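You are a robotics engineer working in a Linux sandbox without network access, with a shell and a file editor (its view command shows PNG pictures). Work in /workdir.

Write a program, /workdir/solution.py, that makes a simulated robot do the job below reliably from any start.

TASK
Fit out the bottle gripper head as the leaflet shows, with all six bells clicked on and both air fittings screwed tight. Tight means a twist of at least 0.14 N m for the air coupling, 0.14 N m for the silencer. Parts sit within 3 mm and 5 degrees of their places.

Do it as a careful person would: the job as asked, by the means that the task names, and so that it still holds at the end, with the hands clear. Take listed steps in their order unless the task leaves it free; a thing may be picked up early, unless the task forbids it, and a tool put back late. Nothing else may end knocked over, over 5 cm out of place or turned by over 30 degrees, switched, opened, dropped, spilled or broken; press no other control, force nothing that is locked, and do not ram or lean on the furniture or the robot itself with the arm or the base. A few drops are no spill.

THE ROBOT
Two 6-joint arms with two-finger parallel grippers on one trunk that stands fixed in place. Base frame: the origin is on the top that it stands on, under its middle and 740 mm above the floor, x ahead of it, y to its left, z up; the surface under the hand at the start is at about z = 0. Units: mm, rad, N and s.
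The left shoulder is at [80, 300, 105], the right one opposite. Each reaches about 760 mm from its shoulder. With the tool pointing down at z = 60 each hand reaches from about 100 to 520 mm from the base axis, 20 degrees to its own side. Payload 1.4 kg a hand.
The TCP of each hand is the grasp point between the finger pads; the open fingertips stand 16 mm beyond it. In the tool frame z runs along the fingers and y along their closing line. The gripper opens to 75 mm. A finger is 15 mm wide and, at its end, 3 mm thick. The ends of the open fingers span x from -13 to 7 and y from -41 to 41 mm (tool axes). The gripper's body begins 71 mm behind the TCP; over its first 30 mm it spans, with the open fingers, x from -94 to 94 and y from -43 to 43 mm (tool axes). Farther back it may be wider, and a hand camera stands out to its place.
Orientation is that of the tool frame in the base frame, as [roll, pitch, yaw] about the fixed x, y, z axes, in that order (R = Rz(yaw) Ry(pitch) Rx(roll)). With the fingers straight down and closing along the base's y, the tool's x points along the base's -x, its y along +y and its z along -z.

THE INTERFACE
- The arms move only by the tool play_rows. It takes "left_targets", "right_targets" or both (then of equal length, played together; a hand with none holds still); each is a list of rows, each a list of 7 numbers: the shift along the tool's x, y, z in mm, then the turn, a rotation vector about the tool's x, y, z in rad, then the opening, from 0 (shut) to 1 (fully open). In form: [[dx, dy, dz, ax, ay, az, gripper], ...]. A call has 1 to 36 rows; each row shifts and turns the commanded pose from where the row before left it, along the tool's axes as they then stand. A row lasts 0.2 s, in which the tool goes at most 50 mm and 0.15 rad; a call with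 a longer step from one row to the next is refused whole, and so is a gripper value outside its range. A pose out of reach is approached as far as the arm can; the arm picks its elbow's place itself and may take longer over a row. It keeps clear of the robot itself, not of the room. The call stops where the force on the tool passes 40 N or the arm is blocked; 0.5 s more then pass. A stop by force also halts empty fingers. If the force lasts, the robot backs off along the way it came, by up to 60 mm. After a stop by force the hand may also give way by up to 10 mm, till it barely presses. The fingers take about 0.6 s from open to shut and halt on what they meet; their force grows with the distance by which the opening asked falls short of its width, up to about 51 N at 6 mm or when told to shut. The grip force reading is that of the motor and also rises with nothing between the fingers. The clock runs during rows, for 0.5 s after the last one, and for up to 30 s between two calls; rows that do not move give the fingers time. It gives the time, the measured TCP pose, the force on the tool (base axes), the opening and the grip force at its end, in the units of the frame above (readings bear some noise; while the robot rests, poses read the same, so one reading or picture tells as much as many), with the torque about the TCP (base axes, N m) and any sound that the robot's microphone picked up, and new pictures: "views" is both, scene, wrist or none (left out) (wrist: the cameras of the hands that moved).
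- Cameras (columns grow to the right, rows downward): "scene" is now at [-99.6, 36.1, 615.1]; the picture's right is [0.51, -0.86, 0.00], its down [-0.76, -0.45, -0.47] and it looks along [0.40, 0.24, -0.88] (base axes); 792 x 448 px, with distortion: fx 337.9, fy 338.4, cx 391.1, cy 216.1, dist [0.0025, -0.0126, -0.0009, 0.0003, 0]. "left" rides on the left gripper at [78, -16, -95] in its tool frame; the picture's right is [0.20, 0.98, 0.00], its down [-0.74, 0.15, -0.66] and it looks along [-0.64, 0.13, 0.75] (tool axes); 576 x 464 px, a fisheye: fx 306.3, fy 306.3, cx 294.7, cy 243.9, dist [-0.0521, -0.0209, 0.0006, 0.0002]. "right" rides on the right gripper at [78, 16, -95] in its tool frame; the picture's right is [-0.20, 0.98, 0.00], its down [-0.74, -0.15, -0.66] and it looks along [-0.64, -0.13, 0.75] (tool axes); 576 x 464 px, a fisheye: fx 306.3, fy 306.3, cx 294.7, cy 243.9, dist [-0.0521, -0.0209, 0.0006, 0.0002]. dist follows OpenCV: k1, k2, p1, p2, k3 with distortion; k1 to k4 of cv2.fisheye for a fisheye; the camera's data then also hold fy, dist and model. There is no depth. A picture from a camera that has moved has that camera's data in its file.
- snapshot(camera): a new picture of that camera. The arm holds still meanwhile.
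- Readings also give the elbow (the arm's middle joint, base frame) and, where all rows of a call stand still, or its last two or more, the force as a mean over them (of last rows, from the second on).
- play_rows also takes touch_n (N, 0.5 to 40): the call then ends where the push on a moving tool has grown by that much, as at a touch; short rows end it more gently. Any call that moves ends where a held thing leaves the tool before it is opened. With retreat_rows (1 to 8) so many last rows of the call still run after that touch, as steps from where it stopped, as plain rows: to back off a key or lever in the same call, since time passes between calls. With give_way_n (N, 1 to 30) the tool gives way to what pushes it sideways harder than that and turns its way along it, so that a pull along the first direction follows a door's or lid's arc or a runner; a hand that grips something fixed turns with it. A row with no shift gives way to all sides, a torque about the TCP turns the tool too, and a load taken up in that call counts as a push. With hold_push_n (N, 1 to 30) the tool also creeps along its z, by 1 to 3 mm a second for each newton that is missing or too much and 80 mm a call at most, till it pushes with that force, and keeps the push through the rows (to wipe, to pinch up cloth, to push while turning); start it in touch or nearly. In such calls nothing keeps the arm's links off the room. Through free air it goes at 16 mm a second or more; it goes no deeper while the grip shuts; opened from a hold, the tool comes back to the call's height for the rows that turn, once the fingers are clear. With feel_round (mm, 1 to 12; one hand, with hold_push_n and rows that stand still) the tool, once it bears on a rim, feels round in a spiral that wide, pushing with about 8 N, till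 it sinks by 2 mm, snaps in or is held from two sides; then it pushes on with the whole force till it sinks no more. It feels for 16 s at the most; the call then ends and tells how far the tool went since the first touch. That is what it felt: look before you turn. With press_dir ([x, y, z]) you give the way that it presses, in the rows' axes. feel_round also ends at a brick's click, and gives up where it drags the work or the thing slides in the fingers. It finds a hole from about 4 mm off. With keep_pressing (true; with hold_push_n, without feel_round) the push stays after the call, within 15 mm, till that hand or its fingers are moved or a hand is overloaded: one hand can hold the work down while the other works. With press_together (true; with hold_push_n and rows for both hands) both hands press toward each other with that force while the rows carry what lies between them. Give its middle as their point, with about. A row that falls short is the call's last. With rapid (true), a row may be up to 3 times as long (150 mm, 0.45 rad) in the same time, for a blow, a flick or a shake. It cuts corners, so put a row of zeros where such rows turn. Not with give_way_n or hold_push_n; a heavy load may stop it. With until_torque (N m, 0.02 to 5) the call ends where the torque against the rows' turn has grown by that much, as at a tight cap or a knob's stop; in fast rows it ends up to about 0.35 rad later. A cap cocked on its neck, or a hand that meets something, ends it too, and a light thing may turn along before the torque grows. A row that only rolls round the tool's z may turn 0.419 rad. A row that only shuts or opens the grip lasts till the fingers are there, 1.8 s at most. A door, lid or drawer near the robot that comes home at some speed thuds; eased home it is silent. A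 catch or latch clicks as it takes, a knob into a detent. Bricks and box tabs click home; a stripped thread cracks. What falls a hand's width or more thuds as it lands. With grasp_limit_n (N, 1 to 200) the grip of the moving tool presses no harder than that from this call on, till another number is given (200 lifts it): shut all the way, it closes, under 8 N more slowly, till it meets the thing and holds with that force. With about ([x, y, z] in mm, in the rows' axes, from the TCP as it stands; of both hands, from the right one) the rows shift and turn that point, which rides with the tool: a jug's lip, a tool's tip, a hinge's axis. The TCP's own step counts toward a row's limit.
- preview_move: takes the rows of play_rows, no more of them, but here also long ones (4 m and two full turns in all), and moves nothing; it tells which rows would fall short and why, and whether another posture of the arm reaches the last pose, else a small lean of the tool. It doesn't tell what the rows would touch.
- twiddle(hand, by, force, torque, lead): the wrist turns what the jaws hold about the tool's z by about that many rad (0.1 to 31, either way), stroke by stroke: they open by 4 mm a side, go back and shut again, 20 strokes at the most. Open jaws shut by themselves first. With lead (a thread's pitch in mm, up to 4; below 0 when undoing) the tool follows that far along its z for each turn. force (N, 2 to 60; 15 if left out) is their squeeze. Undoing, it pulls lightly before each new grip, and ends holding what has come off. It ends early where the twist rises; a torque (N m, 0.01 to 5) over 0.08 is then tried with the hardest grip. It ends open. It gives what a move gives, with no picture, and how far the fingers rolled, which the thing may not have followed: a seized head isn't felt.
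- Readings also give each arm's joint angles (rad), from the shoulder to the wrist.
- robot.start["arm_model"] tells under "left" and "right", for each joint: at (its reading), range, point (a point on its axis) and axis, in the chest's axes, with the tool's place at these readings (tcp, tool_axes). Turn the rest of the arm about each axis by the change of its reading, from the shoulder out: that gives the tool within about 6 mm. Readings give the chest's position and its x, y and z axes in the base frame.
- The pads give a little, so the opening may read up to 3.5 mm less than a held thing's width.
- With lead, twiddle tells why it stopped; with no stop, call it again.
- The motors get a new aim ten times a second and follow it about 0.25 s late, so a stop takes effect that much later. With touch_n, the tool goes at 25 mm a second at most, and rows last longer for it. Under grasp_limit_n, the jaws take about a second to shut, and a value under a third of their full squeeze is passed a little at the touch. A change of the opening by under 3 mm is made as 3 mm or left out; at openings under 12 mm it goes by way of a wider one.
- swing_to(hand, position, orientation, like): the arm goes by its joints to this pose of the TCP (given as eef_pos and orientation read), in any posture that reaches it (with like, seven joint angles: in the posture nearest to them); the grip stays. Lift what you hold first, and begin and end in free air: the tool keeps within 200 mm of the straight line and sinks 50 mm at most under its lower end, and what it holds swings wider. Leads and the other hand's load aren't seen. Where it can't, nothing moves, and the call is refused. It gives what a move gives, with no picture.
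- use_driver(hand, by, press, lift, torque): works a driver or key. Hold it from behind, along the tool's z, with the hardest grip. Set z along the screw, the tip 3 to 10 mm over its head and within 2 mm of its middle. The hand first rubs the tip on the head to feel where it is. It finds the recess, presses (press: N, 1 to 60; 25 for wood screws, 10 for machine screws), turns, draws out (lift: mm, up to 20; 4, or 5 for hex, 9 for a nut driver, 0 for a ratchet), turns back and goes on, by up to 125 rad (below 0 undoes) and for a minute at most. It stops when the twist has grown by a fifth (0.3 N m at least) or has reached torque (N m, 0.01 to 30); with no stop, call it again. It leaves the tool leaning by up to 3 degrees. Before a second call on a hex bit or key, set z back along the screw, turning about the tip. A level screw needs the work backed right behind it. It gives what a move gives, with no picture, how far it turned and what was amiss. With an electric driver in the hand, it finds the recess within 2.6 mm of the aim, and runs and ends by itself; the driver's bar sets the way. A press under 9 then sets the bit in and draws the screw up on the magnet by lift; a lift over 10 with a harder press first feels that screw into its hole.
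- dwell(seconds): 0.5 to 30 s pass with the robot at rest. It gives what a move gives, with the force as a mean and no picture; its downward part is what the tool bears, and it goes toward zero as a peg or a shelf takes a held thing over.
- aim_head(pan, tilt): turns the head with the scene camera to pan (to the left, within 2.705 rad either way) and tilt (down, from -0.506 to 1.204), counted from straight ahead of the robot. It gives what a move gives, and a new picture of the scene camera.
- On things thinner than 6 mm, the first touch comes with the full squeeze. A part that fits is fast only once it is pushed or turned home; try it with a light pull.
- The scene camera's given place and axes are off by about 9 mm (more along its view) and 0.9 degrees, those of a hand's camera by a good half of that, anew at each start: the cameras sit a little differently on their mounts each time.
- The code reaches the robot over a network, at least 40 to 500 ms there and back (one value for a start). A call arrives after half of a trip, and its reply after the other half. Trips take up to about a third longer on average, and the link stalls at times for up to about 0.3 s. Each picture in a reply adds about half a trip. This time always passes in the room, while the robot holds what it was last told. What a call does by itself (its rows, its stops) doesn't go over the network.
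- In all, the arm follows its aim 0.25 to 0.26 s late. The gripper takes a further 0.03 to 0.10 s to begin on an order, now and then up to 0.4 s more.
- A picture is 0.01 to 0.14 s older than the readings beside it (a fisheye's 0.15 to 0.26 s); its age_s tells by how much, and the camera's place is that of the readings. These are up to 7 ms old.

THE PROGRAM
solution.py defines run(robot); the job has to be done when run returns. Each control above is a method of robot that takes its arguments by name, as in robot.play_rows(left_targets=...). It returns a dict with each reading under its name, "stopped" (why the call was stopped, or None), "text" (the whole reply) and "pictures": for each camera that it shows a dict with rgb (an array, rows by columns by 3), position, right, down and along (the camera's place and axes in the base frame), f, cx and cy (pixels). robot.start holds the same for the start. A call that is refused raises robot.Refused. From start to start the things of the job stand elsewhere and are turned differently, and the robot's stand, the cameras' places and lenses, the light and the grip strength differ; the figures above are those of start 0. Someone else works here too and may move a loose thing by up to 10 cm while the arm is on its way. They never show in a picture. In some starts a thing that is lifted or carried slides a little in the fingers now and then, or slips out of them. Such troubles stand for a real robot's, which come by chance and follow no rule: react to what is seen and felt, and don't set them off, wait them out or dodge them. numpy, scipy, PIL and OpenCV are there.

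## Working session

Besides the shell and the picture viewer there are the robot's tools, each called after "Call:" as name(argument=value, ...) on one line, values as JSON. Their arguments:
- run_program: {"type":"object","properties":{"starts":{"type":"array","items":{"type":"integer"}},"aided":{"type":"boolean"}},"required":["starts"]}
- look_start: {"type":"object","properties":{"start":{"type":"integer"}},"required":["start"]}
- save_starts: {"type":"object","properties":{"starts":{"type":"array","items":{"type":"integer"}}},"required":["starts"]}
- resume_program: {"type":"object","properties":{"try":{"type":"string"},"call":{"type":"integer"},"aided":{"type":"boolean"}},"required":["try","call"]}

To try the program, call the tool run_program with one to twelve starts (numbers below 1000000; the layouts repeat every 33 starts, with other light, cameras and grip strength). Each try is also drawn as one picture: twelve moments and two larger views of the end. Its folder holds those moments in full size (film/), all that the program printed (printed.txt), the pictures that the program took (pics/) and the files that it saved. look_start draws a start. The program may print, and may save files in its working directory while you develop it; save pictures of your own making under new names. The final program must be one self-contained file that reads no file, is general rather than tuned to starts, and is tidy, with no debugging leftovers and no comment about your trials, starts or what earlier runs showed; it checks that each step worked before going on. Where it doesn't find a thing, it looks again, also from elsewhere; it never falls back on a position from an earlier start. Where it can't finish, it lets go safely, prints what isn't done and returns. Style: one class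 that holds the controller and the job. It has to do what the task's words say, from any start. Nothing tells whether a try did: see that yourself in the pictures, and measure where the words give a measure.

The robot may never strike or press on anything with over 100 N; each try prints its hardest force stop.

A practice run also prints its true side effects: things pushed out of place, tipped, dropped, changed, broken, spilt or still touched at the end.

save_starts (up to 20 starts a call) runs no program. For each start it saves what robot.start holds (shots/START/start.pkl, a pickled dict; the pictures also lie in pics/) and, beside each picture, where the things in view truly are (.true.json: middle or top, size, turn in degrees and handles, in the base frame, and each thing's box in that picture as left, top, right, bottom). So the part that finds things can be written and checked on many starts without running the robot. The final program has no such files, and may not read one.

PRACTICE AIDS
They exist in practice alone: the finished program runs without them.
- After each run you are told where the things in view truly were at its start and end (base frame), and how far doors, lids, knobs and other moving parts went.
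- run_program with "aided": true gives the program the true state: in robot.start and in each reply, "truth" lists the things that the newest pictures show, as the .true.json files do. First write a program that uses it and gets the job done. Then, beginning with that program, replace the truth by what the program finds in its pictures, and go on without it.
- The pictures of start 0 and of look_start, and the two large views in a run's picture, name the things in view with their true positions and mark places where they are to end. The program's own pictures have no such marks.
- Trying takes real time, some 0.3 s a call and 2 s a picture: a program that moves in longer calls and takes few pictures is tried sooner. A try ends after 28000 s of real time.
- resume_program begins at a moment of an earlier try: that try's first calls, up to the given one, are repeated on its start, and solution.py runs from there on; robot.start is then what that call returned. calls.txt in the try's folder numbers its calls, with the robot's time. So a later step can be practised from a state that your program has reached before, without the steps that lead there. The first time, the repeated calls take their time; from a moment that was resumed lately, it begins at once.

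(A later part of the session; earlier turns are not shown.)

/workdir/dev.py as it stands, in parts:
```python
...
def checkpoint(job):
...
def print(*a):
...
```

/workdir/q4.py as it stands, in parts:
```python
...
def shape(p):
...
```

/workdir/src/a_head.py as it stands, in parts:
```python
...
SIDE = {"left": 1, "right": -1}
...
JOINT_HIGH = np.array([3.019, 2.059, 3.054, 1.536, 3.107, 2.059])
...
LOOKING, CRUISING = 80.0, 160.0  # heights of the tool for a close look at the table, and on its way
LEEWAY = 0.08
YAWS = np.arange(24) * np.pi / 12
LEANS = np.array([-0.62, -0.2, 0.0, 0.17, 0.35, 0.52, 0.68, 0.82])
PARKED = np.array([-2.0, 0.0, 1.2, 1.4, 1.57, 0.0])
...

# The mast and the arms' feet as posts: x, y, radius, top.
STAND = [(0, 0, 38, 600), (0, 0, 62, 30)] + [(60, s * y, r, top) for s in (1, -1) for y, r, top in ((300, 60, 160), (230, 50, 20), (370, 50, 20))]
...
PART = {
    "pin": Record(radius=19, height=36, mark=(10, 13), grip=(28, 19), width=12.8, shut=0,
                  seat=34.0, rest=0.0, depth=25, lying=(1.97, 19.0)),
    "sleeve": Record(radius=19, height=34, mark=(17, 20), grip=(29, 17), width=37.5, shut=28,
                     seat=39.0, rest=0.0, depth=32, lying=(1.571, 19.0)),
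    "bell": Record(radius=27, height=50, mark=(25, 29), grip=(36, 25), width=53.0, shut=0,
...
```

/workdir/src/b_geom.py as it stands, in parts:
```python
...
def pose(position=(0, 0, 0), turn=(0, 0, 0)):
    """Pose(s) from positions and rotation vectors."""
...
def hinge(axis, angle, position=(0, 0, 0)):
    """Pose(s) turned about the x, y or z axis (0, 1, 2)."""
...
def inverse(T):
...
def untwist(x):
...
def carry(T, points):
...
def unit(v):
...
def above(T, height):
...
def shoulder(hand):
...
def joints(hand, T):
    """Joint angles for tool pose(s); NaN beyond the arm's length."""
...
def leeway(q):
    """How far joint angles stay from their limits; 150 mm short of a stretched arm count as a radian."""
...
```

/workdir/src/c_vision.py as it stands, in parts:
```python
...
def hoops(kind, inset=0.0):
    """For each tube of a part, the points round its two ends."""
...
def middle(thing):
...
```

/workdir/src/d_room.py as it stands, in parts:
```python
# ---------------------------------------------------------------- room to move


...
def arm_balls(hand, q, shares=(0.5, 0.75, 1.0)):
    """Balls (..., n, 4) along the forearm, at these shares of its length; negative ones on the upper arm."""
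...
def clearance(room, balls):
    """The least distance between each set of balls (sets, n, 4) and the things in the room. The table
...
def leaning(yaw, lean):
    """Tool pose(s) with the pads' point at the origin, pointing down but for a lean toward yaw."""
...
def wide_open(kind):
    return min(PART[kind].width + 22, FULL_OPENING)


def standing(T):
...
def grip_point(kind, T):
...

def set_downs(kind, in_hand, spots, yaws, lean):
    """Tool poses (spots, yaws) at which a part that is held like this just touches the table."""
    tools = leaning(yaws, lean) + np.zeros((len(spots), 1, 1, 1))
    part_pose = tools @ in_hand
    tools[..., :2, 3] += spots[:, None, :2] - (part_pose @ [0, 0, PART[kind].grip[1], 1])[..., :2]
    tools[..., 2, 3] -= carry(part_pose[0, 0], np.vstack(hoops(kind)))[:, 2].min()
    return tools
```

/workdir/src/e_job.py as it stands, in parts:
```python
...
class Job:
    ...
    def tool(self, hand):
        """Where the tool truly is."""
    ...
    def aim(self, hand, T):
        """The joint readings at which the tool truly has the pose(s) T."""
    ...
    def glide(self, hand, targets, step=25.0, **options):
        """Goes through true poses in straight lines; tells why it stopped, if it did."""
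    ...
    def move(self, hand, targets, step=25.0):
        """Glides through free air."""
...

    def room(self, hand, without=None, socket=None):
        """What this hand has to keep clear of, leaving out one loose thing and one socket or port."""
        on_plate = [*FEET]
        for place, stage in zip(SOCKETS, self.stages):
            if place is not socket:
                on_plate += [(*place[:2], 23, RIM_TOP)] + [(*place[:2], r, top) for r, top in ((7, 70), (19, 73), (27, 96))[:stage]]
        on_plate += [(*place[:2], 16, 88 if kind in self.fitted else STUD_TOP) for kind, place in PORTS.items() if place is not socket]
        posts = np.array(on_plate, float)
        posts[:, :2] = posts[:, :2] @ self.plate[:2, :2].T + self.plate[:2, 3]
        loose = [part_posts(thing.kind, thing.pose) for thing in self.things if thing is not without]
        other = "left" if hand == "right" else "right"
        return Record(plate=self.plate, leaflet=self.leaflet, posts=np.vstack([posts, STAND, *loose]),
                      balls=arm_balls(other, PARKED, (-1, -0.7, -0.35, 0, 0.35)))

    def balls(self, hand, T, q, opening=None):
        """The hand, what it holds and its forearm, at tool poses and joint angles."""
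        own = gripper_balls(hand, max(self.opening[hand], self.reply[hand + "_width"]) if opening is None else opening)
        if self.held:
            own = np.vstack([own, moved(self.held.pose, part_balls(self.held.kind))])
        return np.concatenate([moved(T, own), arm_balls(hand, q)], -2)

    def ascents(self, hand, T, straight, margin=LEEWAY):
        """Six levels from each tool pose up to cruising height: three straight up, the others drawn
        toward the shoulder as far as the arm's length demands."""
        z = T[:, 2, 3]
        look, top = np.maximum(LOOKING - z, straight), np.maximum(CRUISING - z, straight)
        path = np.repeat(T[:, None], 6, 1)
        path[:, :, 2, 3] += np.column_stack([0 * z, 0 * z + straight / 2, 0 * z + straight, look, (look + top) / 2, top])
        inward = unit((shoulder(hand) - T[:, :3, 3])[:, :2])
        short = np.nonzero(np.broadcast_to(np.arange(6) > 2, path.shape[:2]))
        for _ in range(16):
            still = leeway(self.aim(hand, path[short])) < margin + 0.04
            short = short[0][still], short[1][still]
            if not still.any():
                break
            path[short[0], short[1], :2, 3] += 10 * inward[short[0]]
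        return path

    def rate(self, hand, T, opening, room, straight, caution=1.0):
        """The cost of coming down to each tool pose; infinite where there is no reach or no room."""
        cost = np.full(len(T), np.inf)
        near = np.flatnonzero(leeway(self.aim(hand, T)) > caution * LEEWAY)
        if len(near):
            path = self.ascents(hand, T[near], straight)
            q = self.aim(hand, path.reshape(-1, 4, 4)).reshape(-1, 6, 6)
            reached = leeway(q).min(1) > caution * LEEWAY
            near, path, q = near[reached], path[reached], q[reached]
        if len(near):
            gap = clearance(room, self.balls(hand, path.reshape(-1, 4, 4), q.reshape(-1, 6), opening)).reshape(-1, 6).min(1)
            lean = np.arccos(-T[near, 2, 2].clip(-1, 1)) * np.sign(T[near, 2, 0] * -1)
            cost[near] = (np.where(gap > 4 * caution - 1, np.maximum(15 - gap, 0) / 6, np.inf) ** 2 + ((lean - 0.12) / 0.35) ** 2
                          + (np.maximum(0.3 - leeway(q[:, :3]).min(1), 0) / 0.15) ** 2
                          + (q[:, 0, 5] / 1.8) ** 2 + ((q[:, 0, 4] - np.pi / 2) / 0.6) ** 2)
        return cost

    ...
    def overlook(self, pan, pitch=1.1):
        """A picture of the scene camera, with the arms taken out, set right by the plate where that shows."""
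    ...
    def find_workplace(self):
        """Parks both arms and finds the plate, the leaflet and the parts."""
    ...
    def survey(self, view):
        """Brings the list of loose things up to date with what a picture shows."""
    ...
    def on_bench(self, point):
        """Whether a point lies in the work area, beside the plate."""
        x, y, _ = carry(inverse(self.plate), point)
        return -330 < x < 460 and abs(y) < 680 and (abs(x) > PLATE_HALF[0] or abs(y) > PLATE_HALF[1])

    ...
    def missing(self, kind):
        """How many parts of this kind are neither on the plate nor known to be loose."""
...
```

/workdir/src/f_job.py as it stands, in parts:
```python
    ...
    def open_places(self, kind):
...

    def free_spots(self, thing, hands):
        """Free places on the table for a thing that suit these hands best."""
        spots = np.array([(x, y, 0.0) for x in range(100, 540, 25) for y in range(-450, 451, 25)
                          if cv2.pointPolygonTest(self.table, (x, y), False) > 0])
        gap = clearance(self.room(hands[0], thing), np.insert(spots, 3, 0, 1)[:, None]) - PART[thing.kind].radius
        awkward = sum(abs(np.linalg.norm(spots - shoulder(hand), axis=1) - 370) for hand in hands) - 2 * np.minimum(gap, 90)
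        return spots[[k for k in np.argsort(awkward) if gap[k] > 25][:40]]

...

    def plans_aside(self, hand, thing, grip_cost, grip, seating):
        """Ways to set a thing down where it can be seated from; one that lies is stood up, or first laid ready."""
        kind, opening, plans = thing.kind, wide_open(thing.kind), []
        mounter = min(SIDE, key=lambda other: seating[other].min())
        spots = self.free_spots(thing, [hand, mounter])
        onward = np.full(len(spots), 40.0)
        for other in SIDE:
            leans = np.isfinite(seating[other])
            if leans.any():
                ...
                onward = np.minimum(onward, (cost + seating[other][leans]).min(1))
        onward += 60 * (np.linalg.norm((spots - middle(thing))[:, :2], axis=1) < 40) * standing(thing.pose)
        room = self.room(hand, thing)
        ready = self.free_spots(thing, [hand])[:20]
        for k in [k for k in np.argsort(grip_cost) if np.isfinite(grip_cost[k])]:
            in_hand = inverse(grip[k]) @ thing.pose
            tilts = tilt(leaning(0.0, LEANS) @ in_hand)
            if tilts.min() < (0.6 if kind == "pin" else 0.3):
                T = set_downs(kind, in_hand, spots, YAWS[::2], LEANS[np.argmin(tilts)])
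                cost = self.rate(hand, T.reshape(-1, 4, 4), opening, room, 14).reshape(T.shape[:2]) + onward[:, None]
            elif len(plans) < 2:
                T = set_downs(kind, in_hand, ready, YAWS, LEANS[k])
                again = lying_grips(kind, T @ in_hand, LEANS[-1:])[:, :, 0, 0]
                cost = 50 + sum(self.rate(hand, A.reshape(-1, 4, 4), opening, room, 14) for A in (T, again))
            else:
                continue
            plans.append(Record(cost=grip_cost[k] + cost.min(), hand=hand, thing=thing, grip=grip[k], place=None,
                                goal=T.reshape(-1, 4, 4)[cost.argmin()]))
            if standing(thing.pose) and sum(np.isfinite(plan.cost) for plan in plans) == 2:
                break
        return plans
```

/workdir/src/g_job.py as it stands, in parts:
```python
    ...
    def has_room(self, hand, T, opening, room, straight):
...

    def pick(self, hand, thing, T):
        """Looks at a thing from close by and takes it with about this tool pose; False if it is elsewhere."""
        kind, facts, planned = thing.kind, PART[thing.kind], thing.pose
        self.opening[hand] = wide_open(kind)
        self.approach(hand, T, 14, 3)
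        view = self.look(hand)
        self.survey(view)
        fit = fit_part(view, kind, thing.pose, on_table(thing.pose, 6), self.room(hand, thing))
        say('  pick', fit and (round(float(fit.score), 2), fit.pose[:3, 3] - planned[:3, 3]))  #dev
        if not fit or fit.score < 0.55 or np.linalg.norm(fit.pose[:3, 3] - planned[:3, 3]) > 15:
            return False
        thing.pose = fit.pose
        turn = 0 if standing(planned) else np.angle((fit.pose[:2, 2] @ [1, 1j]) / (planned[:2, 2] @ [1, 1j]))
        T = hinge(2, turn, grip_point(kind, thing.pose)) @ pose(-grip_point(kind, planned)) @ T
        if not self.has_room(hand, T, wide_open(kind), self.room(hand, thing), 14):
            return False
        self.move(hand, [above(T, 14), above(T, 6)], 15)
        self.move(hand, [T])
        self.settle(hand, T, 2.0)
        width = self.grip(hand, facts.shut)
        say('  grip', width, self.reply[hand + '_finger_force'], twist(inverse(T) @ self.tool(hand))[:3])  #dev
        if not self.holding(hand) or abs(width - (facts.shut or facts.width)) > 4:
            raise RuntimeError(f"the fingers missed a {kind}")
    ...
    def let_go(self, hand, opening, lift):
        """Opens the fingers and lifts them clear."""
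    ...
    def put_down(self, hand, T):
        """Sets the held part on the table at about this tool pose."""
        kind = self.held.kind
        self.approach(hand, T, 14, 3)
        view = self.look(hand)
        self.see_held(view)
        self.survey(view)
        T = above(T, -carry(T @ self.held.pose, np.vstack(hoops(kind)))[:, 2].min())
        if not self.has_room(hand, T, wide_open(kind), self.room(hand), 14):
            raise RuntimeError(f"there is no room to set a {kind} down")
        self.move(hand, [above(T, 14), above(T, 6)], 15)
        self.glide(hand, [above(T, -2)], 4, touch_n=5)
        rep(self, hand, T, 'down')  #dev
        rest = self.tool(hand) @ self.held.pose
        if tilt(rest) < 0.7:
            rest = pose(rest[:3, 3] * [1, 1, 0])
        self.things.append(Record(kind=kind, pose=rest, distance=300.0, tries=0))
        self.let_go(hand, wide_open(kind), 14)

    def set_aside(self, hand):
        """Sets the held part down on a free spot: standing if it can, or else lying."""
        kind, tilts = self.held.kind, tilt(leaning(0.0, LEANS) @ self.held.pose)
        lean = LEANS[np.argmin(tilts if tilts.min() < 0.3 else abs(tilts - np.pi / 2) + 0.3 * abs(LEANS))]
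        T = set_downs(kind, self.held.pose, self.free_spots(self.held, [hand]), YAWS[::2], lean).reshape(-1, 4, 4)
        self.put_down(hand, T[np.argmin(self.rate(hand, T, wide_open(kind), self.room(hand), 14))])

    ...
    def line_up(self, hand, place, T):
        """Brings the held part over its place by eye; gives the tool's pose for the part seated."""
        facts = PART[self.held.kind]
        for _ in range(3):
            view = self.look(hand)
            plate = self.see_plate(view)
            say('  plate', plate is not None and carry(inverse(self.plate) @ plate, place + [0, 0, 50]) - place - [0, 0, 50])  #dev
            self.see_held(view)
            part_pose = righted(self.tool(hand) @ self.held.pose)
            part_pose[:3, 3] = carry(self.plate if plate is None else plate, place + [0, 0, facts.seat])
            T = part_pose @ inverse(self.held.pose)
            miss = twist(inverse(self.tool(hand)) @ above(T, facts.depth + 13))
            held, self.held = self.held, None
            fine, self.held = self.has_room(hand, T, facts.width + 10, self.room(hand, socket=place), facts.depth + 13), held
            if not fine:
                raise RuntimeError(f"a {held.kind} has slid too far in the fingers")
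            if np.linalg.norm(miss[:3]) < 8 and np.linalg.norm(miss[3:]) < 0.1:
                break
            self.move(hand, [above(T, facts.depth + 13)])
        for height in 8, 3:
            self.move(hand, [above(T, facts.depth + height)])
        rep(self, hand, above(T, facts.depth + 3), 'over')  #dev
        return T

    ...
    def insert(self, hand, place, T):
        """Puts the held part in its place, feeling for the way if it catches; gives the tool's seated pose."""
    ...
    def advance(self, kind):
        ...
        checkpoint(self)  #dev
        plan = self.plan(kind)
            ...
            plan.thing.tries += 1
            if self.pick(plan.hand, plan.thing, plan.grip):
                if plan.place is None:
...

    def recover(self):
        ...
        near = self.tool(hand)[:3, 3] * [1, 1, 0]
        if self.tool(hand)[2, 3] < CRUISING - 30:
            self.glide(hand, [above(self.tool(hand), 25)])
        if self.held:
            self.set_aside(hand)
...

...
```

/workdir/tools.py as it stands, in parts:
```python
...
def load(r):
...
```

View /workdir/v/a.png

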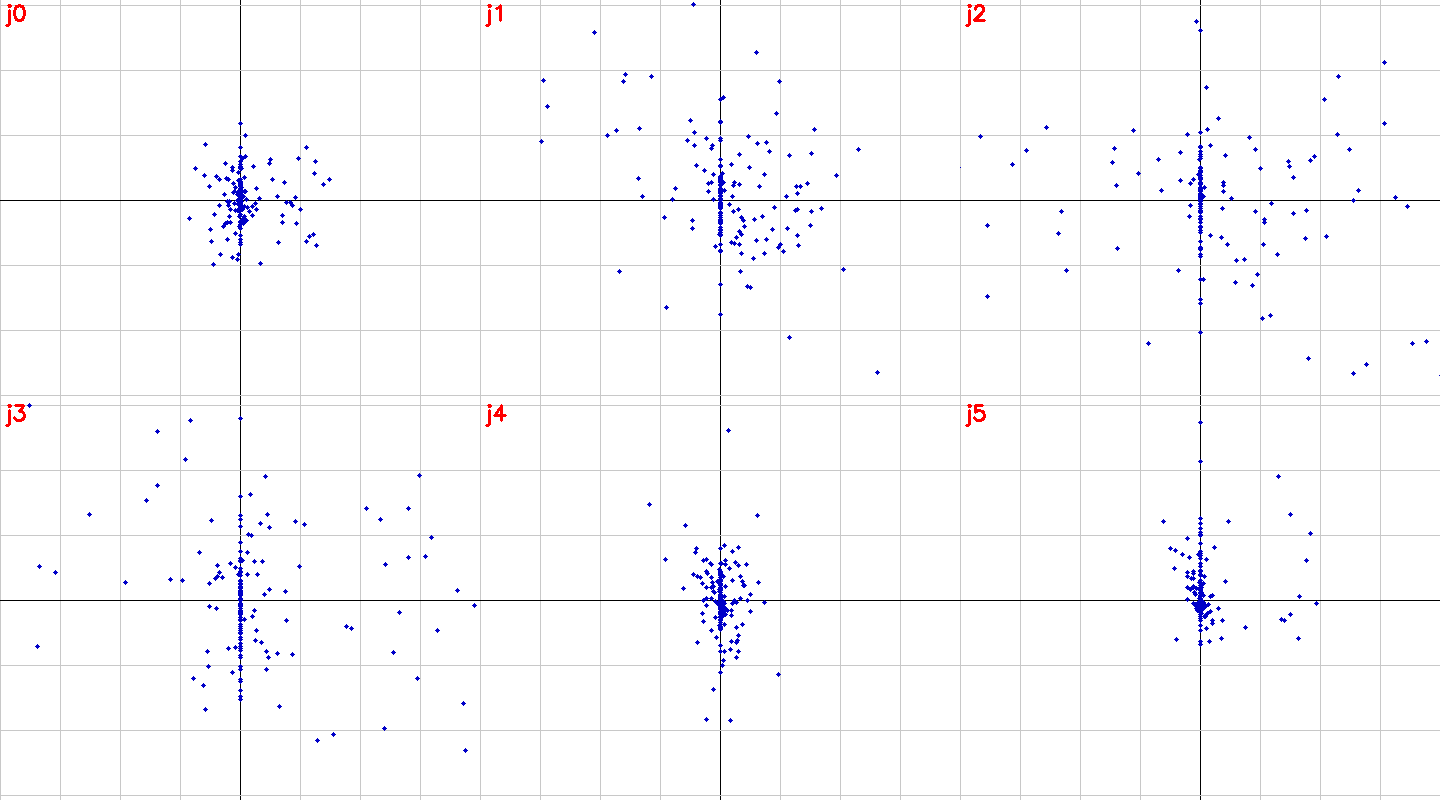

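```bash
cd /workdir; cat > r4.py <<'E'
exec(open('off.py').read())
def rd(r,h): return pose(r[h+'_eef_pos'],Rotation.from_euler('xyz',r[h+'_orientation']).as_rotvec())
for run,lo,hi in (('009',33,80),('013_start5',19,50)):
  L,S=load(run); ns=sorted(L); C=None
  for a,b in zip(ns,ns[1:]):
    name,k,r=L[b]; h='right'
    if h+'_targets' in k and lo<=b<=hi:
        if C is None: C=rd(L[a][2],h)
        T=rd(L[a][2],h); C0=C
        for row in k[h+'_targets']: C=C@untwist(np.array(row[:6]))
        print(b,len(k[h+'_targets']),'dt %.2f'%(r['time']-L[a][2]['time']),'cmd',(C[:3,3]-C0[:3,3]).round(1),'moved',(rd(r,h)[:3,3]-T[:3,3]).round(1),'lag',(rd(r,h)[:3,3]-C[:3,3]).round(1),((joints(h,rd(r,h))-joints(h,C))*1e3).round(0),'S' if r['stopped'] else '')
E
python3 r4.py
```

```text
[0] 33 6 dt 2.70 cmd [ 184.7 -141.2   -5.2] moved [ 182.9 -143.    -2.9] lag [-1.8 -1.8  2.3] [ 5. -7.  2.  8. 19. 10.] 
[0] 34 4 dt 1.60 cmd [  9.    9.2 -72.1] moved [  6.3   6.9 -75.8] lag [-4.5 -4.1 -1.3] [  3. -22.  39. -10.  17.   9.] 
[0] 35 1 dt 0.80 cmd [0. 0. 0.] moved [-0.2  0.  -0.2] lag [-4.7 -4.1 -1.5] [  4. -20.  37.  -7.  18.   9.] 
[0] 36 3 dt 2.40 cmd [  1.8   4.4 -39.2] moved [  4.1   2.5 -34.7] lag [-2.3 -6.   3. ] [ -2. -17.  15.  11.  15.   3.] 
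[0] 37 1 dt 1.00 cmd [-2.3  1.2 -4.5] moved [-2.   1.  -4.4] lag [-2.  -6.2  3.1] [ -3. -16.  12.  13.  13.  -1.] 
[0] 38 1 dt 1.90 cmd [0. 0. 0.] moved [ 0.1  0.  -2.8] lag [-1.9 -6.2  0.3] [ -4. -18.  28.  -5.  13.   1.] 
[0] 39 4 dt 1.60 cmd [  1.1  -2.5 115.5] moved [  1.3   3.2 115. ] lag [-1.7 -0.5 -0.2] [  6. -29.  56. -29.  16.   6.] 
[0] 40 6 dt 2.00 cmd [-195.9  137.2    6.7] moved [-193.9  135.8    4.2] lag [ 0.3 -1.9 -2.7] [ 1.  2.  5.  5. 12.  8.] 
[0] 41 3 dt 1.40 cmd [ -1.9   3.7 -48.2] moved [ -1.4   2.9 -50.2] lag [ 0.8 -2.7 -4.7] [-3.  9.  0.  9.  6.  7.] 
[0] 42 1 dt 0.90 cmd [0. 0. 0.] moved [ 0.  -0.1 -0.1] lag [ 0.8 -2.8 -4.8] [-3.  9.  1.  9.  6.  7.] 
[0] 43 1 dt 1.40 cmd [-0.6  2.2  0.1] moved [0.1 4.2 3.5] lag [ 1.6 -0.8 -1.4] [-2. -1.  8. -6.  7.  4.] 
[0] 44 1 dt 0.90 cmd [0. 0. 0.] moved [0.  0.1 0.1] lag [ 1.6 -0.7 -1.3] [-1. -1.  6. -5.  7.  4.] 
[0] 45 1 dt 1.40 cmd [-1.7 -1.8 -9. ] moved [-2.4 -3.  -7.9] lag [ 0.8 -1.9 -0.2] [ 0. -1.  2.  4. 11.  5.] 
[0] 46 1 dt 0.90 cmd [ 0.8  1.2 -1.1] moved [ 0.1  0.2 -1.7] lag [ 0.2 -2.9 -0.8] [-0. -1.  3.  8. 10.  5.] 
[0] 47 1 dt 0.90 cmd [0.7 0.9 0.6] moved [-0.1  0.8 -1.3] lag [-0.6 -3.  -2.7] [ 1. -4. 16. -1.  9.  5.] 
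[0] 48 1 dt 0.90 cmd [0.8 0.1 1.9] moved [0.9 1.3 3.6] lag [-0.5 -1.8 -1. ] [ 2. -6. 13. -3.  8.  6.] 
[0] 49 2 dt 1.10 cmd [-0.2 -1.  -8.7] moved [-0.9 -1.9 -8.8] lag [-1.1 -2.7 -1.1] [ 3. -7. 15. -0. 11.  6.] 
[0] 50 1 dt 0.90 cmd [ 0.5  1.  -7.9] moved [-0.3  0.7 -7.7] lag [-2. -3. -1.] [ 5. -1.  4. 11. 13.  5.] 
[0] 51 1 dt 0.90 cmd [ 0.8  0.4 -5.2] moved [ 1.4 -0.6 -6.5] lag [-1.4 -4.  -2.3] [ 3.  1.  4. 13. 13.  4.] 
[0] 52 1 dt 1.00 cmd [-0.7  1.  -3.7] moved [-0.6  0.3 -3.9] lag [-1.3 -4.6 -2.5] [ 2. -4. 14.  7. 11.  2.] 
[0] 53 1 dt 0.90 cmd [-0.1  0.7 -2.8] moved [-0.5  0.6 -0.2] lag [-1.7 -4.7  0. ] [ 3. -8. 11. 11. 12.  0.] 
[0] 54 1 dt 1.10 cmd [0. 0. 0.] moved [0.4 1.5 0.1] lag [-1.3 -3.2  0.1] [ 2. -7. 11.  5.  8.  1.] 
[0] 55 2 dt 1.10 cmd [ 0.5 -2.1 30.3] moved [ 0.7  0.6 29.1] lag [-1.1 -0.5 -1. ] [ 4. -7. 16. -9.  9.  5.] 
[0] 56 1 dt 0.90 cmd [0. 0. 0.] moved [-0.1  0.1  0.2] lag [-1.2 -0.4 -0.8] [ 4. -7. 15. -8.  9.  6.] 
[0] 57 3 dt 2.60 cmd [-3.2 -9.8 51.3] moved [ -4.2 -10.3  52.1] lag [-2.2 -0.9 -0. ] [  5. -15.  27. -11.   7.   6.] 
[0] 58 13 dt 3.30 cmd [ 190.8 -430.8   -7.4] moved [ 187.  -432.1   -4.8] lag [-6.  -2.2  2.6] [ -0. -19.  13.  10.  16.   5.] 
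[0] 59 4 dt 1.50 cmd [  2.5   1.7 -70.3] moved [  5.5   0.3 -65.3] lag [-3.  -3.6  7.5] [ -3. -15. -12.  27.  17.   4.] 
[0] 60 1 dt 1.00 cmd [0. 0. 0.] moved [ 0.   0.1 -0.1] lag [-3.  -3.5  7.4] [ -3. -15. -11.  27.  17.   4.] 
[0] 61 4 dt 2.10 cmd [ -2.4  -0.5 -48.4] moved [ -3.1  -1.  -50.9] lag [-3.7 -4.1  4.9] [ -4. -22.   9.  10.  19.   5.] 
[0] 62 1 dt 0.90 cmd [ 0.6 -0.1  2.5] moved [ 1.1 -0.7  1.4] lag [-3.3 -4.6  3.8] [ -8. -21.  13.   3.   9.   1.] 
[0] 63 1 dt 0.90 cmd [-0.5  0.6  1.1] moved [-0.4  1.8  0.7] lag [-3.2 -3.4  3.4] [ -6. -19.  11.   3.   6.  -2.] 
[0] 64 1 dt 0.90 cmd [-0.1 -1.2  0.4] moved [-0.2 -1.1  0.5] lag [-3.3 -3.3  3.5] [ -4. -18.  10.   6.   9.  -4.] 
[0] 65 1 dt 1.70 cmd [0. 0. 0.] moved [ 0.  -0.6  0.2] lag [-3.3 -3.9  3.7] [ -7. -20.  12.   4.   7.  -4.] 
[0] 66 5 dt 1.70 cmd [  1.7  -0.8 113.2] moved [  4.3   1.4 113.3] lag [-0.8 -1.6  3.8] [-1. -9. -3.  4.  8. -0.] 
[0] 67 12 dt 3.20 cmd [-124.1  411.1    7.7] moved [-122.2  413.1    5.5] lag [1.2 0.4 1.6] [  2.  21. -46.  26.  13.   7.] 
[0] 68 4 dt 1.50 cmd [ 14.8  24.2 -49.6] moved [ 14.1  21.1 -51.3] lag [ 0.5 -2.8 -0. ] [-1. -8. 13. -1. 11.  4.] 
[0] 69 1 dt 0.90 cmd [0. 0. 0.] moved [ 0.   0.  -0.1] lag [ 0.5 -2.8 -0.1] [-1. -8. 14. -1. 11.  4.] 
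[0] 70 1 dt 1.50 cmd [ 1.4  2.7 -2.9] moved [ 2.   3.6 -1.8] lag [ 1.1 -1.9  1. ] [ -1.   3. -11.  11.  11.   5.] 
[0] 71 1 dt 0.90 cmd [-0.6 -0.9 -1.2] moved [-1.5 -2.4 -4.7] lag [ 0.2 -3.3 -2.5] [ -2.  12. -16.  22.   8.   4.] 
[0] 72 1 dt 0.90 cmd [0.9 1.4 3.6] moved [-0.2  0.3  3. ] lag [-0.8 -4.4 -3.1] [-1. -8. 25. -0.  9.  3.] 
[0] 73 1 dt 0.90 cmd [1.1 1.1 0.6] moved [2.  2.9 3.2] lag [ 0.1 -2.7 -0.5] [ -0. -23.  43. -21.  10.   3.] 
[0] 74 2 dt 1.10 cmd [-1.1 -1.7 -9.6] moved [ -1.1  -1.9 -11.6] lag [ 0.  -2.9 -2.4] [-1. -5. 18. -3.  8.  2.] 
[0] 75 1 dt 0.90 cmd [-0.   0.3 -6. ] moved [-0.3 -0.1 -5.5] lag [-0.3 -3.3 -1.9] [-1.  0.  4.  9.  8.  2.] 
[0] 76 1 dt 0.90 cmd [ 0.2  0.5 -5.5] moved [-0.5  0.  -5.3] lag [-1.  -3.8 -1.7] [-0. -3. 10.  8.  7.  1.] 
[0] 77 1 dt 1.00 cmd [ 0.7  0.5 -5.2] moved [ 0.5  0.8 -3.4] lag [-1.2 -3.5  0.2] [ 0. -0. -3. 18.  6.  0.] 
[0] 78 1 dt 0.90 cmd [ 0.1 -0.3 -4.8] moved [-0.1 -0.7 -4.3] lag [-1.4 -3.9  0.7] [-0. -5.  4. 14.  6.  0.] 
[0] 79 1 dt 1.10 cmd [0. 0. 0.] moved [-0.5 -0.6 -3.2] lag [-1.9 -4.5 -2.5] [  0. -13.  30.  -4.   6.   0.] 
[0] 80 2 dt 1.10 cmd [ 1.   0.2 35.6] moved [ 2.1  4.  39.7] lag [-0.9 -0.7  1.5] [  2. -14.  20.  -8.   6.   1.] 
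[0] 19 1 dt 0.90 cmd [0. 0. 0.] moved [ 0.  -0.1 -0.1] lag [ 0.  -0.1 -0.1] [-0. -1.  1. -1.  0.  1.] 
[0] 20 8 dt 3.40 cmd [190.2  97.7  -0.5] moved [191.  102.1   0.3] lag [0.8 4.3 0.7] [  4. -16.  30. -34.  -8.  -3.] 
[0] 21 4 dt 1.60 cmd [  6.5   1.  -80.4] moved [  4.4  -0.8 -81.6] lag [-1.2  2.4 -0.5] [  4.  -3.   9. -10.  -7.  -6.] 
[0] 22 1 dt 0.90 cmd [0. 0. 0.] moved [ 0.  -0.1 -0.1] lag [-1.2  2.3 -0.6] [  3.  -4.  10. -10.  -7.  -6.] 
[0] 23 3 dt 2.00 cmd [  3.2   3.9 -35.5] moved [  4.    4.  -32.3] lag [-0.5  2.5  2.6] [ 3. -5. -0. -3. -6. -5.] 
[0] 24 1 dt 0.90 cmd [-0.9  0.1 -9.2] moved [-0.8  1.4 -8.6] lag [-0.4  3.7  3.2] [ 6. -6.  0. -6. -3. -1.] 
[0] 25 1 dt 1.10 cmd [0. 0. 0.] moved [ 0.1 -0.2 -0.4] lag [-0.3  3.5  2.8] [ 5. -5. -1. -5. -4.  2.] 
[0] 26 1 dt 0.90 cmd [ 0.1 -0.  14. ] moved [ 0.3  0.7 10.8] lag [-0.1  4.3 -0.4] [  6.  -1.   4. -14.  -3.   1.] 
[0] 27 5 dt 1.90 cmd [ -7.4  -6.4 111.5] moved [ -9.3  -6.6 113.6] lag [-2.   4.1  1.7] [  8.  -9.  12. -12.  -4.   1.] 
[0] 28 6 dt 2.20 cmd [-184.9  147.9    1. ] moved [-179.7  148.4   -1.6] lag [ 3.3  4.6 -0.9] [ -0.  32. -52.  13.   4.  -0.] 
[0] 29 3 dt 1.30 cmd [ -7.1  -1.1 -49.1] moved [ -9.4  -2.2 -48.9] lag [ 0.9  3.5 -0.7] [  4.  19. -29.  11.   7.  -1.] 
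[0] 30 1 dt 0.90 cmd [0. 0. 0.] moved [0. 0. 0.] lag [ 0.9  3.5 -0.7] [  4.  19. -29.  11.   7.  -1.] 
[0] 31 1 dt 1.40 cmd [ 2.5  5.  -3.1] moved [ 3.1  6.  -1.3] lag [1.6 4.4 1.1] [  4.   4. -10. -11.   7.   1.] 
[0] 32 1 dt 0.90 cmd [-0.8 -0.9 -6.8] moved [-3.1 -1.1 -6.5] lag [-0.8  4.2  1.4] [  8.   6. -15.  -2.   8.   3.] 
[0] 33 6 dt 1.40 cmd [  1.9   0.6 -25.2] moved [ 0.1 -0.6 -4.8] lag [-2.6  3.  21.8] [  10.   19. -120.   97.    9.    4.] S
[0] 34 5 dt 1.70 cmd [  1.9   1.4 -21.9] moved [  2.1   0.8 -23.2] lag [-2.4  2.3 20.6] [ 11.   9. -97.  88.  13.   4.] 
[0] 35 1 dt 1.10 cmd [0. 0. 0.] moved [-0.2 -1.  -1.3] lag [-2.6  1.3 19.3] [ 10.  -0. -77.  74.  11.   5.] 
[0] 36 2 dt 1.10 cmd [ 0.5 -0.8 30.9] moved [ 0.8 -0.9 34. ] lag [-2.4  1.2 22.4] [  9.  -0. -88.  74.  10.   4.] 
[0] 37 1 dt 0.90 cmd [0. 0. 0.] moved [ 0.6 -0.2  0.6] lag [-1.8  1.  23. ] [  7.  -1. -89.  74.   9.   4.] 
[0] 38 3 dt 2.30 cmd [ -7.4 -18.5  54.6] moved [ -8.8 -16.5  50.8] lag [-3.2  3.  19.2] [  11.   51. -168.  111.    7.    5.] 
[0] 39 10 dt 2.70 cmd [  99.7 -338.6    0.8] moved [ 101.9 -338.3   -1.3] lag [-1.   3.3 17.1] [ 13.   6. -74.  69.   7.  13.] 
[0] 40 4 dt 1.50 cmd [ -0.9   0.7 -78.2] moved [  0.    1.4 -76.3] lag [-0.   4.  19.1] [ 14. -22. -55.  66.   6.  14.] 
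[0] 41 1 dt 0.90 cmd [0. 0. 0.] moved [-0.1  0.  -0.1] lag [-0.1  4.  19. ] [ 14. -20. -56.  68.   5.  12.] 
[0] 42 4 dt 2.20 cmd [ -2.5   0.8 -40.2] moved [ -3.9  -0.7 -40.4] lag [-1.6  2.5 18.8] [  8. -38. -40.  71.  -0.   6.] 
[0] 43 1 dt 0.90 cmd [ 1.6  1.5 -5.9] moved [ 2.3  1.8 -5.4] lag [-0.9  2.8 19.2] [  6. -36. -45.  76.  -6.   0.] 
[0] 44 1 dt 1.10 cmd [0. 0. 0.] moved [-0.2  0.4 -0.2] lag [-1.1  3.2 19. ] [  9. -35. -45.  76.  -4.   1.] 
[0] 45 1 dt 0.90 cmd [ 0.1 -0.  14.1] moved [ 1.5 -0.7 12.4] lag [ 0.3  2.5 17.3] [  5. -26. -46.  66.  -6.   1.] 
[0] 46 5 dt 1.90 cmd [  0.9   0.1 111.9] moved [  0.6   1.4 115. ] lag [-0.1  3.8 20.5] [  9.   4. -83.  71.  -6.   1.] 
[0] 47 9 dt 2.50 cmd [-29.7 314.6  -3.2] moved [-31.5 313.3  -3.3] lag [-1.9  2.5 20.4] [   8.   30. -134.   88.    8.    7.] 
[0] 48 4 dt 1.60 cmd [ 19.6  34.2 -50.5] moved [ 17.6  33.8 -47.8] lag [-3.9  2.1 23.1] [  10.   48. -184.  127.    7.   11.] 
[0] 49 1 dt 0.80 cmd [0. 0. 0.] moved [0.4 1.  1.6] lag [-3.5  3.1 24.7] [  10.   46. -186.  124.    7.   11.] 
[0] 50 2 dt 1.70 cmd [0. 0. 0.] moved [0. 0. 0.] lag [-3.5  3.1 24.7] [  10.   46. -186.  124.    7.   11.] 
```

```bash
cd /workdir; python3 - <<'E'
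def sub(f,a,b,n=1):
    s=open(f).read(); assert s.count(a)>=1,(f,a); open(f,'w').write(s.replace(a,b) if n==0 else s.replace(a,b,n))
def cut(f,a,b,new):
    s=open(f).read(); i=s.index(a); j=s.index(b,i) if b else len(s); open(f,'w').write(s[:i]+new+s[j:])
e='src/e_job.py'; f='src/f_job.py'; g='src/g_job.py'; d='src/d_room.py'; a='src/a_head.py'
cut(a,'# The mast and the arms','\n# ------','''# The mast, and an arm's foot about its shoulder, as posts: x, y, radius, top.
MAST = [(0, 0, 38, 600), (0, 0, 62, 30)]
ARM_FOOT = np.array([(0, 0, 60, 160), (0, -70, 50, 12), (0, 70, 50, 12)])
''')
cut(e,'        other = "left" if hand','    def balls','''        feet = [ARM_FOOT + [*(shoulder(side) + self.errors[side][6:9])[:2], 0, 0] for side in SIDE]
        other = "left" if hand == "right" else "right"
        return Record(plate=self.plate, leaflet=self.leaflet, posts=np.vstack([posts, MAST, *feet, *loose]),
                      balls=arm_balls(other, PARKED, (-1, -0.7, -0.35, 0, 0.35)))

''')
sub(e,'''    def room(self, hand, without=None, socket=None):
        """What this hand has to keep clear of, leaving out one loose thing and one socket or port."""''','''    def room(self, hand, *without, socket=None):
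        """What this hand has to keep clear of, leaving out some loose things and one socket or port."""''')
sub(e,'for thing in self.things if thing is not without]','for thing in self.things if not any(thing is w for w in without)]')
cut(e,'    def ascents','    def rate','''    def ascents(self, hand, T, straight, margin=LEEWAY):
        """Six levels from each tool pose up to cruising height: three straight up, the others drawn
        toward the shoulder, or leant outward, as far as the arm demands."""
        z = T[:, 2, 3]
        look, top = np.maximum(LOOKING - z, straight), np.maximum(CRUISING - z, straight)
        path = np.repeat(T[:, None], 6, 1)
        path[:, :, 2, 3] += np.column_stack([0 * z, 0 * z + straight / 2, 0 * z + straight, look, (look + top) / 2, top])
        inward = unit((shoulder(hand) - T[:, :3, 3]) * [1, 1, 0])
        which, level = np.nonzero(np.broadcast_to(np.arange(6) > 2, path.shape[:2]))
        for _ in range(16):
            q = self.aim(hand, path[which, level])
            short = leeway(q) < margin + 0.04
            which, level, bent = which[short], level[short], q[short, 3:4] > JOINT_HIGH[3] - margin - 0.04
            if not short.any():
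                break
            turn = pose(turn=0.06 * bent * np.cross((0, 0, 1), inward[which]))
            path[which, level, :3, :3] = turn[:, :3, :3] @ path[which, level, :3, :3]
            path[which, level, :3, 3] += 10 * ~bent * inward[which]
        return path

''')
sub(e,'''            cost[near] = (np.where(gap > 4 * caution - 1, np.maximum(15 - gap, 0) / 6, np.inf) ** 2 + ((lean - 0.12) / 0.35) ** 2
''','''            cramped = np.where(gap > 4 * caution - 1, np.maximum(27 / (abs(gap) + 2) - 1.5, 0), np.inf)
            cost[near] = (cramped ** 2 + ((lean - 0.12) / 0.35) ** 2
''')
sub(e,"return -330 < x < 460 and abs(y) < 680 and","return -560 < x < 480 and abs(y) < 720 and")
sub(d,"PART[kind].width + 22","PART[kind].width + 18")
cut(d,'def set_downs',None,'''def set_downs(kind, in_hand, spots, yaws, attitude):
    """Tool poses (spots, yaws), turned like attitude but for their yaw, at which a held part just touches the table."""
    tools = hinge(2, yaws) @ attitude + np.zeros((len(spots), 1, 1, 1))
    part_pose = tools @ in_hand
    tools[..., :2, 3] += spots[:, None, :2] - (part_pose @ [0, 0, PART[kind].grip[1], 1])[..., :2]
    tools[..., 2, 3] -= carry(attitude @ in_hand, np.vstack(hoops(kind)))[:, 2].min()
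    return tools


''')
sub(f,'LEANS[np.argmin(tilts)])','leaning(0.0, LEANS[np.argmin(tilts)]))')
sub(f,'ready, YAWS, LEANS[k])','ready, YAWS, grip[k])')
sub(g,'YAWS[::2], lean).reshape','YAWS[::2], leaning(0.0, lean)).reshape')
cut(f,'    def free_spots','    def plans_aside','''    def free_spots(self, thing, hands, count=40):
        """Free places on the table for a thing that suit these hands best."""
        spots = np.array([(x, y, 0.0) for x in range(100, 640, 25) for y in range(-500, 501, 25)
                          if cv2.pointPolygonTest(self.table, (x, y), False) > 0])
        gap = clearance(self.room(hands[0], thing), np.insert(spots, 3, 0, 1)[:, None]) - PART[thing.kind].radius
        awkward = sum(abs(np.linalg.norm(spots - shoulder(hand), axis=1) - 370) for hand in hands) - 2 * np.minimum(gap, 90)
        return spots[[k for k in np.argsort(awkward) if gap[k] > 20][:count]]

    def plan(self, kind):
        """The cheapest next carry for such a part: to its place if it can, or else to a better spot."""
        things = [thing for thing in self.things if thing.kind == kind]
        fits = {hand: [(place, *self.fits(hand, kind, place)) for place in self.open_places(kind)] for hand in SIDE}
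        grips = [(hand, thing, *self.grips(hand, thing)) for thing in things for hand in SIDE]
        plans = []

        def best():
            return min((plan for plan in plans if np.isfinite(plan.cost)), key=lambda plan: plan.cost, default=None)

        for hand, thing, cost, T in grips:
            for place, fit_cost, goal in fits[hand] if standing(thing.pose) else ():
                k = np.argmin(cost + fit_cost)
                total = cost[k] + fit_cost[k] - np.linalg.norm(goal[k, :3, 3] - shoulder(hand)) / 40
                plans.append(Record(cost=total, hand=hand, thing=thing, grip=T[k], opening=wide_open(kind), place=place, goal=goal[k]))
        if not best() or best().cost > 8:
            seating = {hand: np.min([cost for _, cost, _ in fits[hand]], 0) for hand in SIDE}
            for hand, thing, cost, T in sorted(grips, key=lambda grip: grip[2].min())[:2]:
                if np.isfinite(cost.min()):
                    plans += self.plans_aside(hand, thing, cost, T, seating)
        for way in self.plans_out, self.plans_clearing:
            for thing in sorted(things, key=lambda thing: thing.tries):
                if not best():
                    plans += way(thing)
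        return best()

''')
sub(f,'grip=grip[k], place=None,','grip=grip[k], opening=opening, place=None,')
s=open(f).read()
s+='''    def odd_grip(self, hand, thing, room):
        """The cost and tool pose of the best of many random grips: rolled, high and barely open ones too."""
        draw, count, point = self.random.uniform, 30000, grip_point(thing.kind, thing.pose)
        if standing(thing.pose):
            yaw = np.arctan2(*(point - shoulder(hand))[1::-1]) + 2.3 * draw(-1, 1, count) ** 3
        else:
            yaw = np.arctan2(*thing.pose[1::-1, 2]) + np.pi * (draw(size=count) > 0.5) + 0.3 * draw(-1, 1, count) ** 3
        roll, lift = 0.65 * draw(-1, 1, count) ** 3, draw(0, 4, count)
        T = above(leaning(yaw, draw(-0.8, 1.2, count)) @ hinge(2, roll), 0)
        T[:, :3, 3] += point + np.outer(lift, (0, 0, 1))
        some = np.flatnonzero(leeway(self.aim(hand, T)) > 0.03)[:1200]
        cost = self.rate(hand, T[some], PART[thing.kind].width + 11, room, 10, 0.4) + (roll[some] / 0.12) ** 2 + lift[some] / 2
        return (cost.min(), T[some[cost.argmin()]]) if len(some) else (np.inf, None)

    def plans_out(self, thing, keep_free=None):
        """Ways to draw a thing from a far or cramped spot, or from among some balls, to a free one."""
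        kind, plans = thing.kind, []
        for hand in SIDE:
            room = self.room(hand, thing)
            grip_cost, grip = self.odd_grip(hand, thing, room)
            if np.isfinite(grip_cost):
                spots = self.free_spots(thing, [hand], 150)
                spots = spots[np.linalg.norm(spots - middle(thing), axis=1) > 70]
                if keep_free is not None:
                    spots = spots[(np.linalg.norm(spots[:, None] + [0, 0, 40] - keep_free[:, :3], axis=2) - keep_free[:, 3]).min(1) > 60]
                T = set_downs(kind, inverse(grip) @ thing.pose, spots, YAWS, grip).reshape(-1, 4, 4)
                cost = self.rate(hand, T, PART[kind].width + 11, room, 10, 0.9) + np.repeat(np.arange(len(spots)) / 30, len(YAWS))
                plans += [Record(cost=grip_cost + cost[k], hand=hand, thing=thing, grip=grip, opening=PART[kind].width + 11,
                                 place=None, goal=T[k]) for k in np.argsort(cost)[:1]]
        return plans

    def plans_clearing(self, thing):
        """Ways to move something that stands in the way to a thing."""
        plans = []
        for hand in SIDE:
            cost, grip = self.odd_grip(hand, thing, self.room(hand, *self.things))
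            if np.isfinite(cost):
                path = self.ascents(hand, grip[None], 10)[0]
                swept = self.balls(hand, path, self.aim(hand, path), wide_open(thing.kind)).reshape(-1, 4)
                for other in self.things:
                    gap = np.linalg.norm(swept[:, :3] - middle(other), axis=1) - swept[:, 3]
                    if other is not thing and gap.min() < 1.4 * PART[other.kind].radius + 5:
                        plans += self.plans_out(other, swept)
        return plans

'''
s=s.replace("T = above(leaning(yaw, draw(-0.8, 1.2, count)) @ hinge(2, roll), 0)","T = leaning(yaw, draw(-0.8, 1.2, count)) @ hinge(2, roll)")
open(f,'w').write(s)
sub(g,'''    def pick(self, hand, thing, T):''','''    def pick(self, hand, thing, T, opening):''')
sub(g,'''        self.opening[hand] = wide_open(kind)
        self.approach''','''        self.opening[hand] = opening
        self.approach''')
sub(g,"if not self.has_room(hand, T, wide_open(kind), self.room(hand, thing), 14):","if not self.has_room(hand, T, opening, self.room(hand, thing), 10):")
sub(g,"self.pick(plan.hand, plan.thing, plan.grip)","self.pick(plan.hand, plan.thing, plan.grip, plan.opening)")
sub(g,"if not self.has_room(hand, T, wide_open(kind), self.room(hand), 14):","if not self.has_room(hand, T, PART[kind].width + 11, self.room(hand), 10):")
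sub(g,"self.let_go(hand, wide_open(kind), 14)","self.let_go(hand, PART[kind].width + 11, 14)")
sub(g,'''        for height in 8, 3:
            self.move(hand, [above(T, facts.depth + height)])
''','''        for height in 8, 4, 2.5, 1.5:
            self.move(hand, [above(T, facts.depth + height)])
            if height < 8 and np.linalg.norm((self.tool(hand) - T)[:2, 3]) < 1.2:
                break
''')
sub(g,'''        if self.tool(hand)[2, 3] < CRUISING - 30:
            self.glide(hand, [above(self.tool(hand), 25)])
''','''        clear = above(self.tool(hand), 25)
        if clear[2, 3] < CRUISING and leeway(self.aim(hand, clear)) > 0:
            self.glide(hand, [clear])
''')
E
cat > x6.py <<'E'
def experiment(job):
    job.find_workplace(); things(job); checkpoint(job)
    m=lambda: {k:job.missing(k) for k in PART if job.missing(k)}
    a=m()
    for pan in (0.,-1.1,1.1,-.5,.5):
        if not any(v>0 for v in m().values()): break
        job.survey(job.overlook(pan,1.15))
    things(job); checkpoint(job)
    print(job.plate[:2,3].round(),int(np.degrees(np.arctan2(job.plate[1,0],job.plate[0,0]))),a,m())
E
python3 build.py exp=x6.py; (for i in $(seq 1 12); do sleep 10; top -b -n1 | head -14 | tail -8; done > /tmp/top.txt 2>&1 &)
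```

```text
(no output)
```

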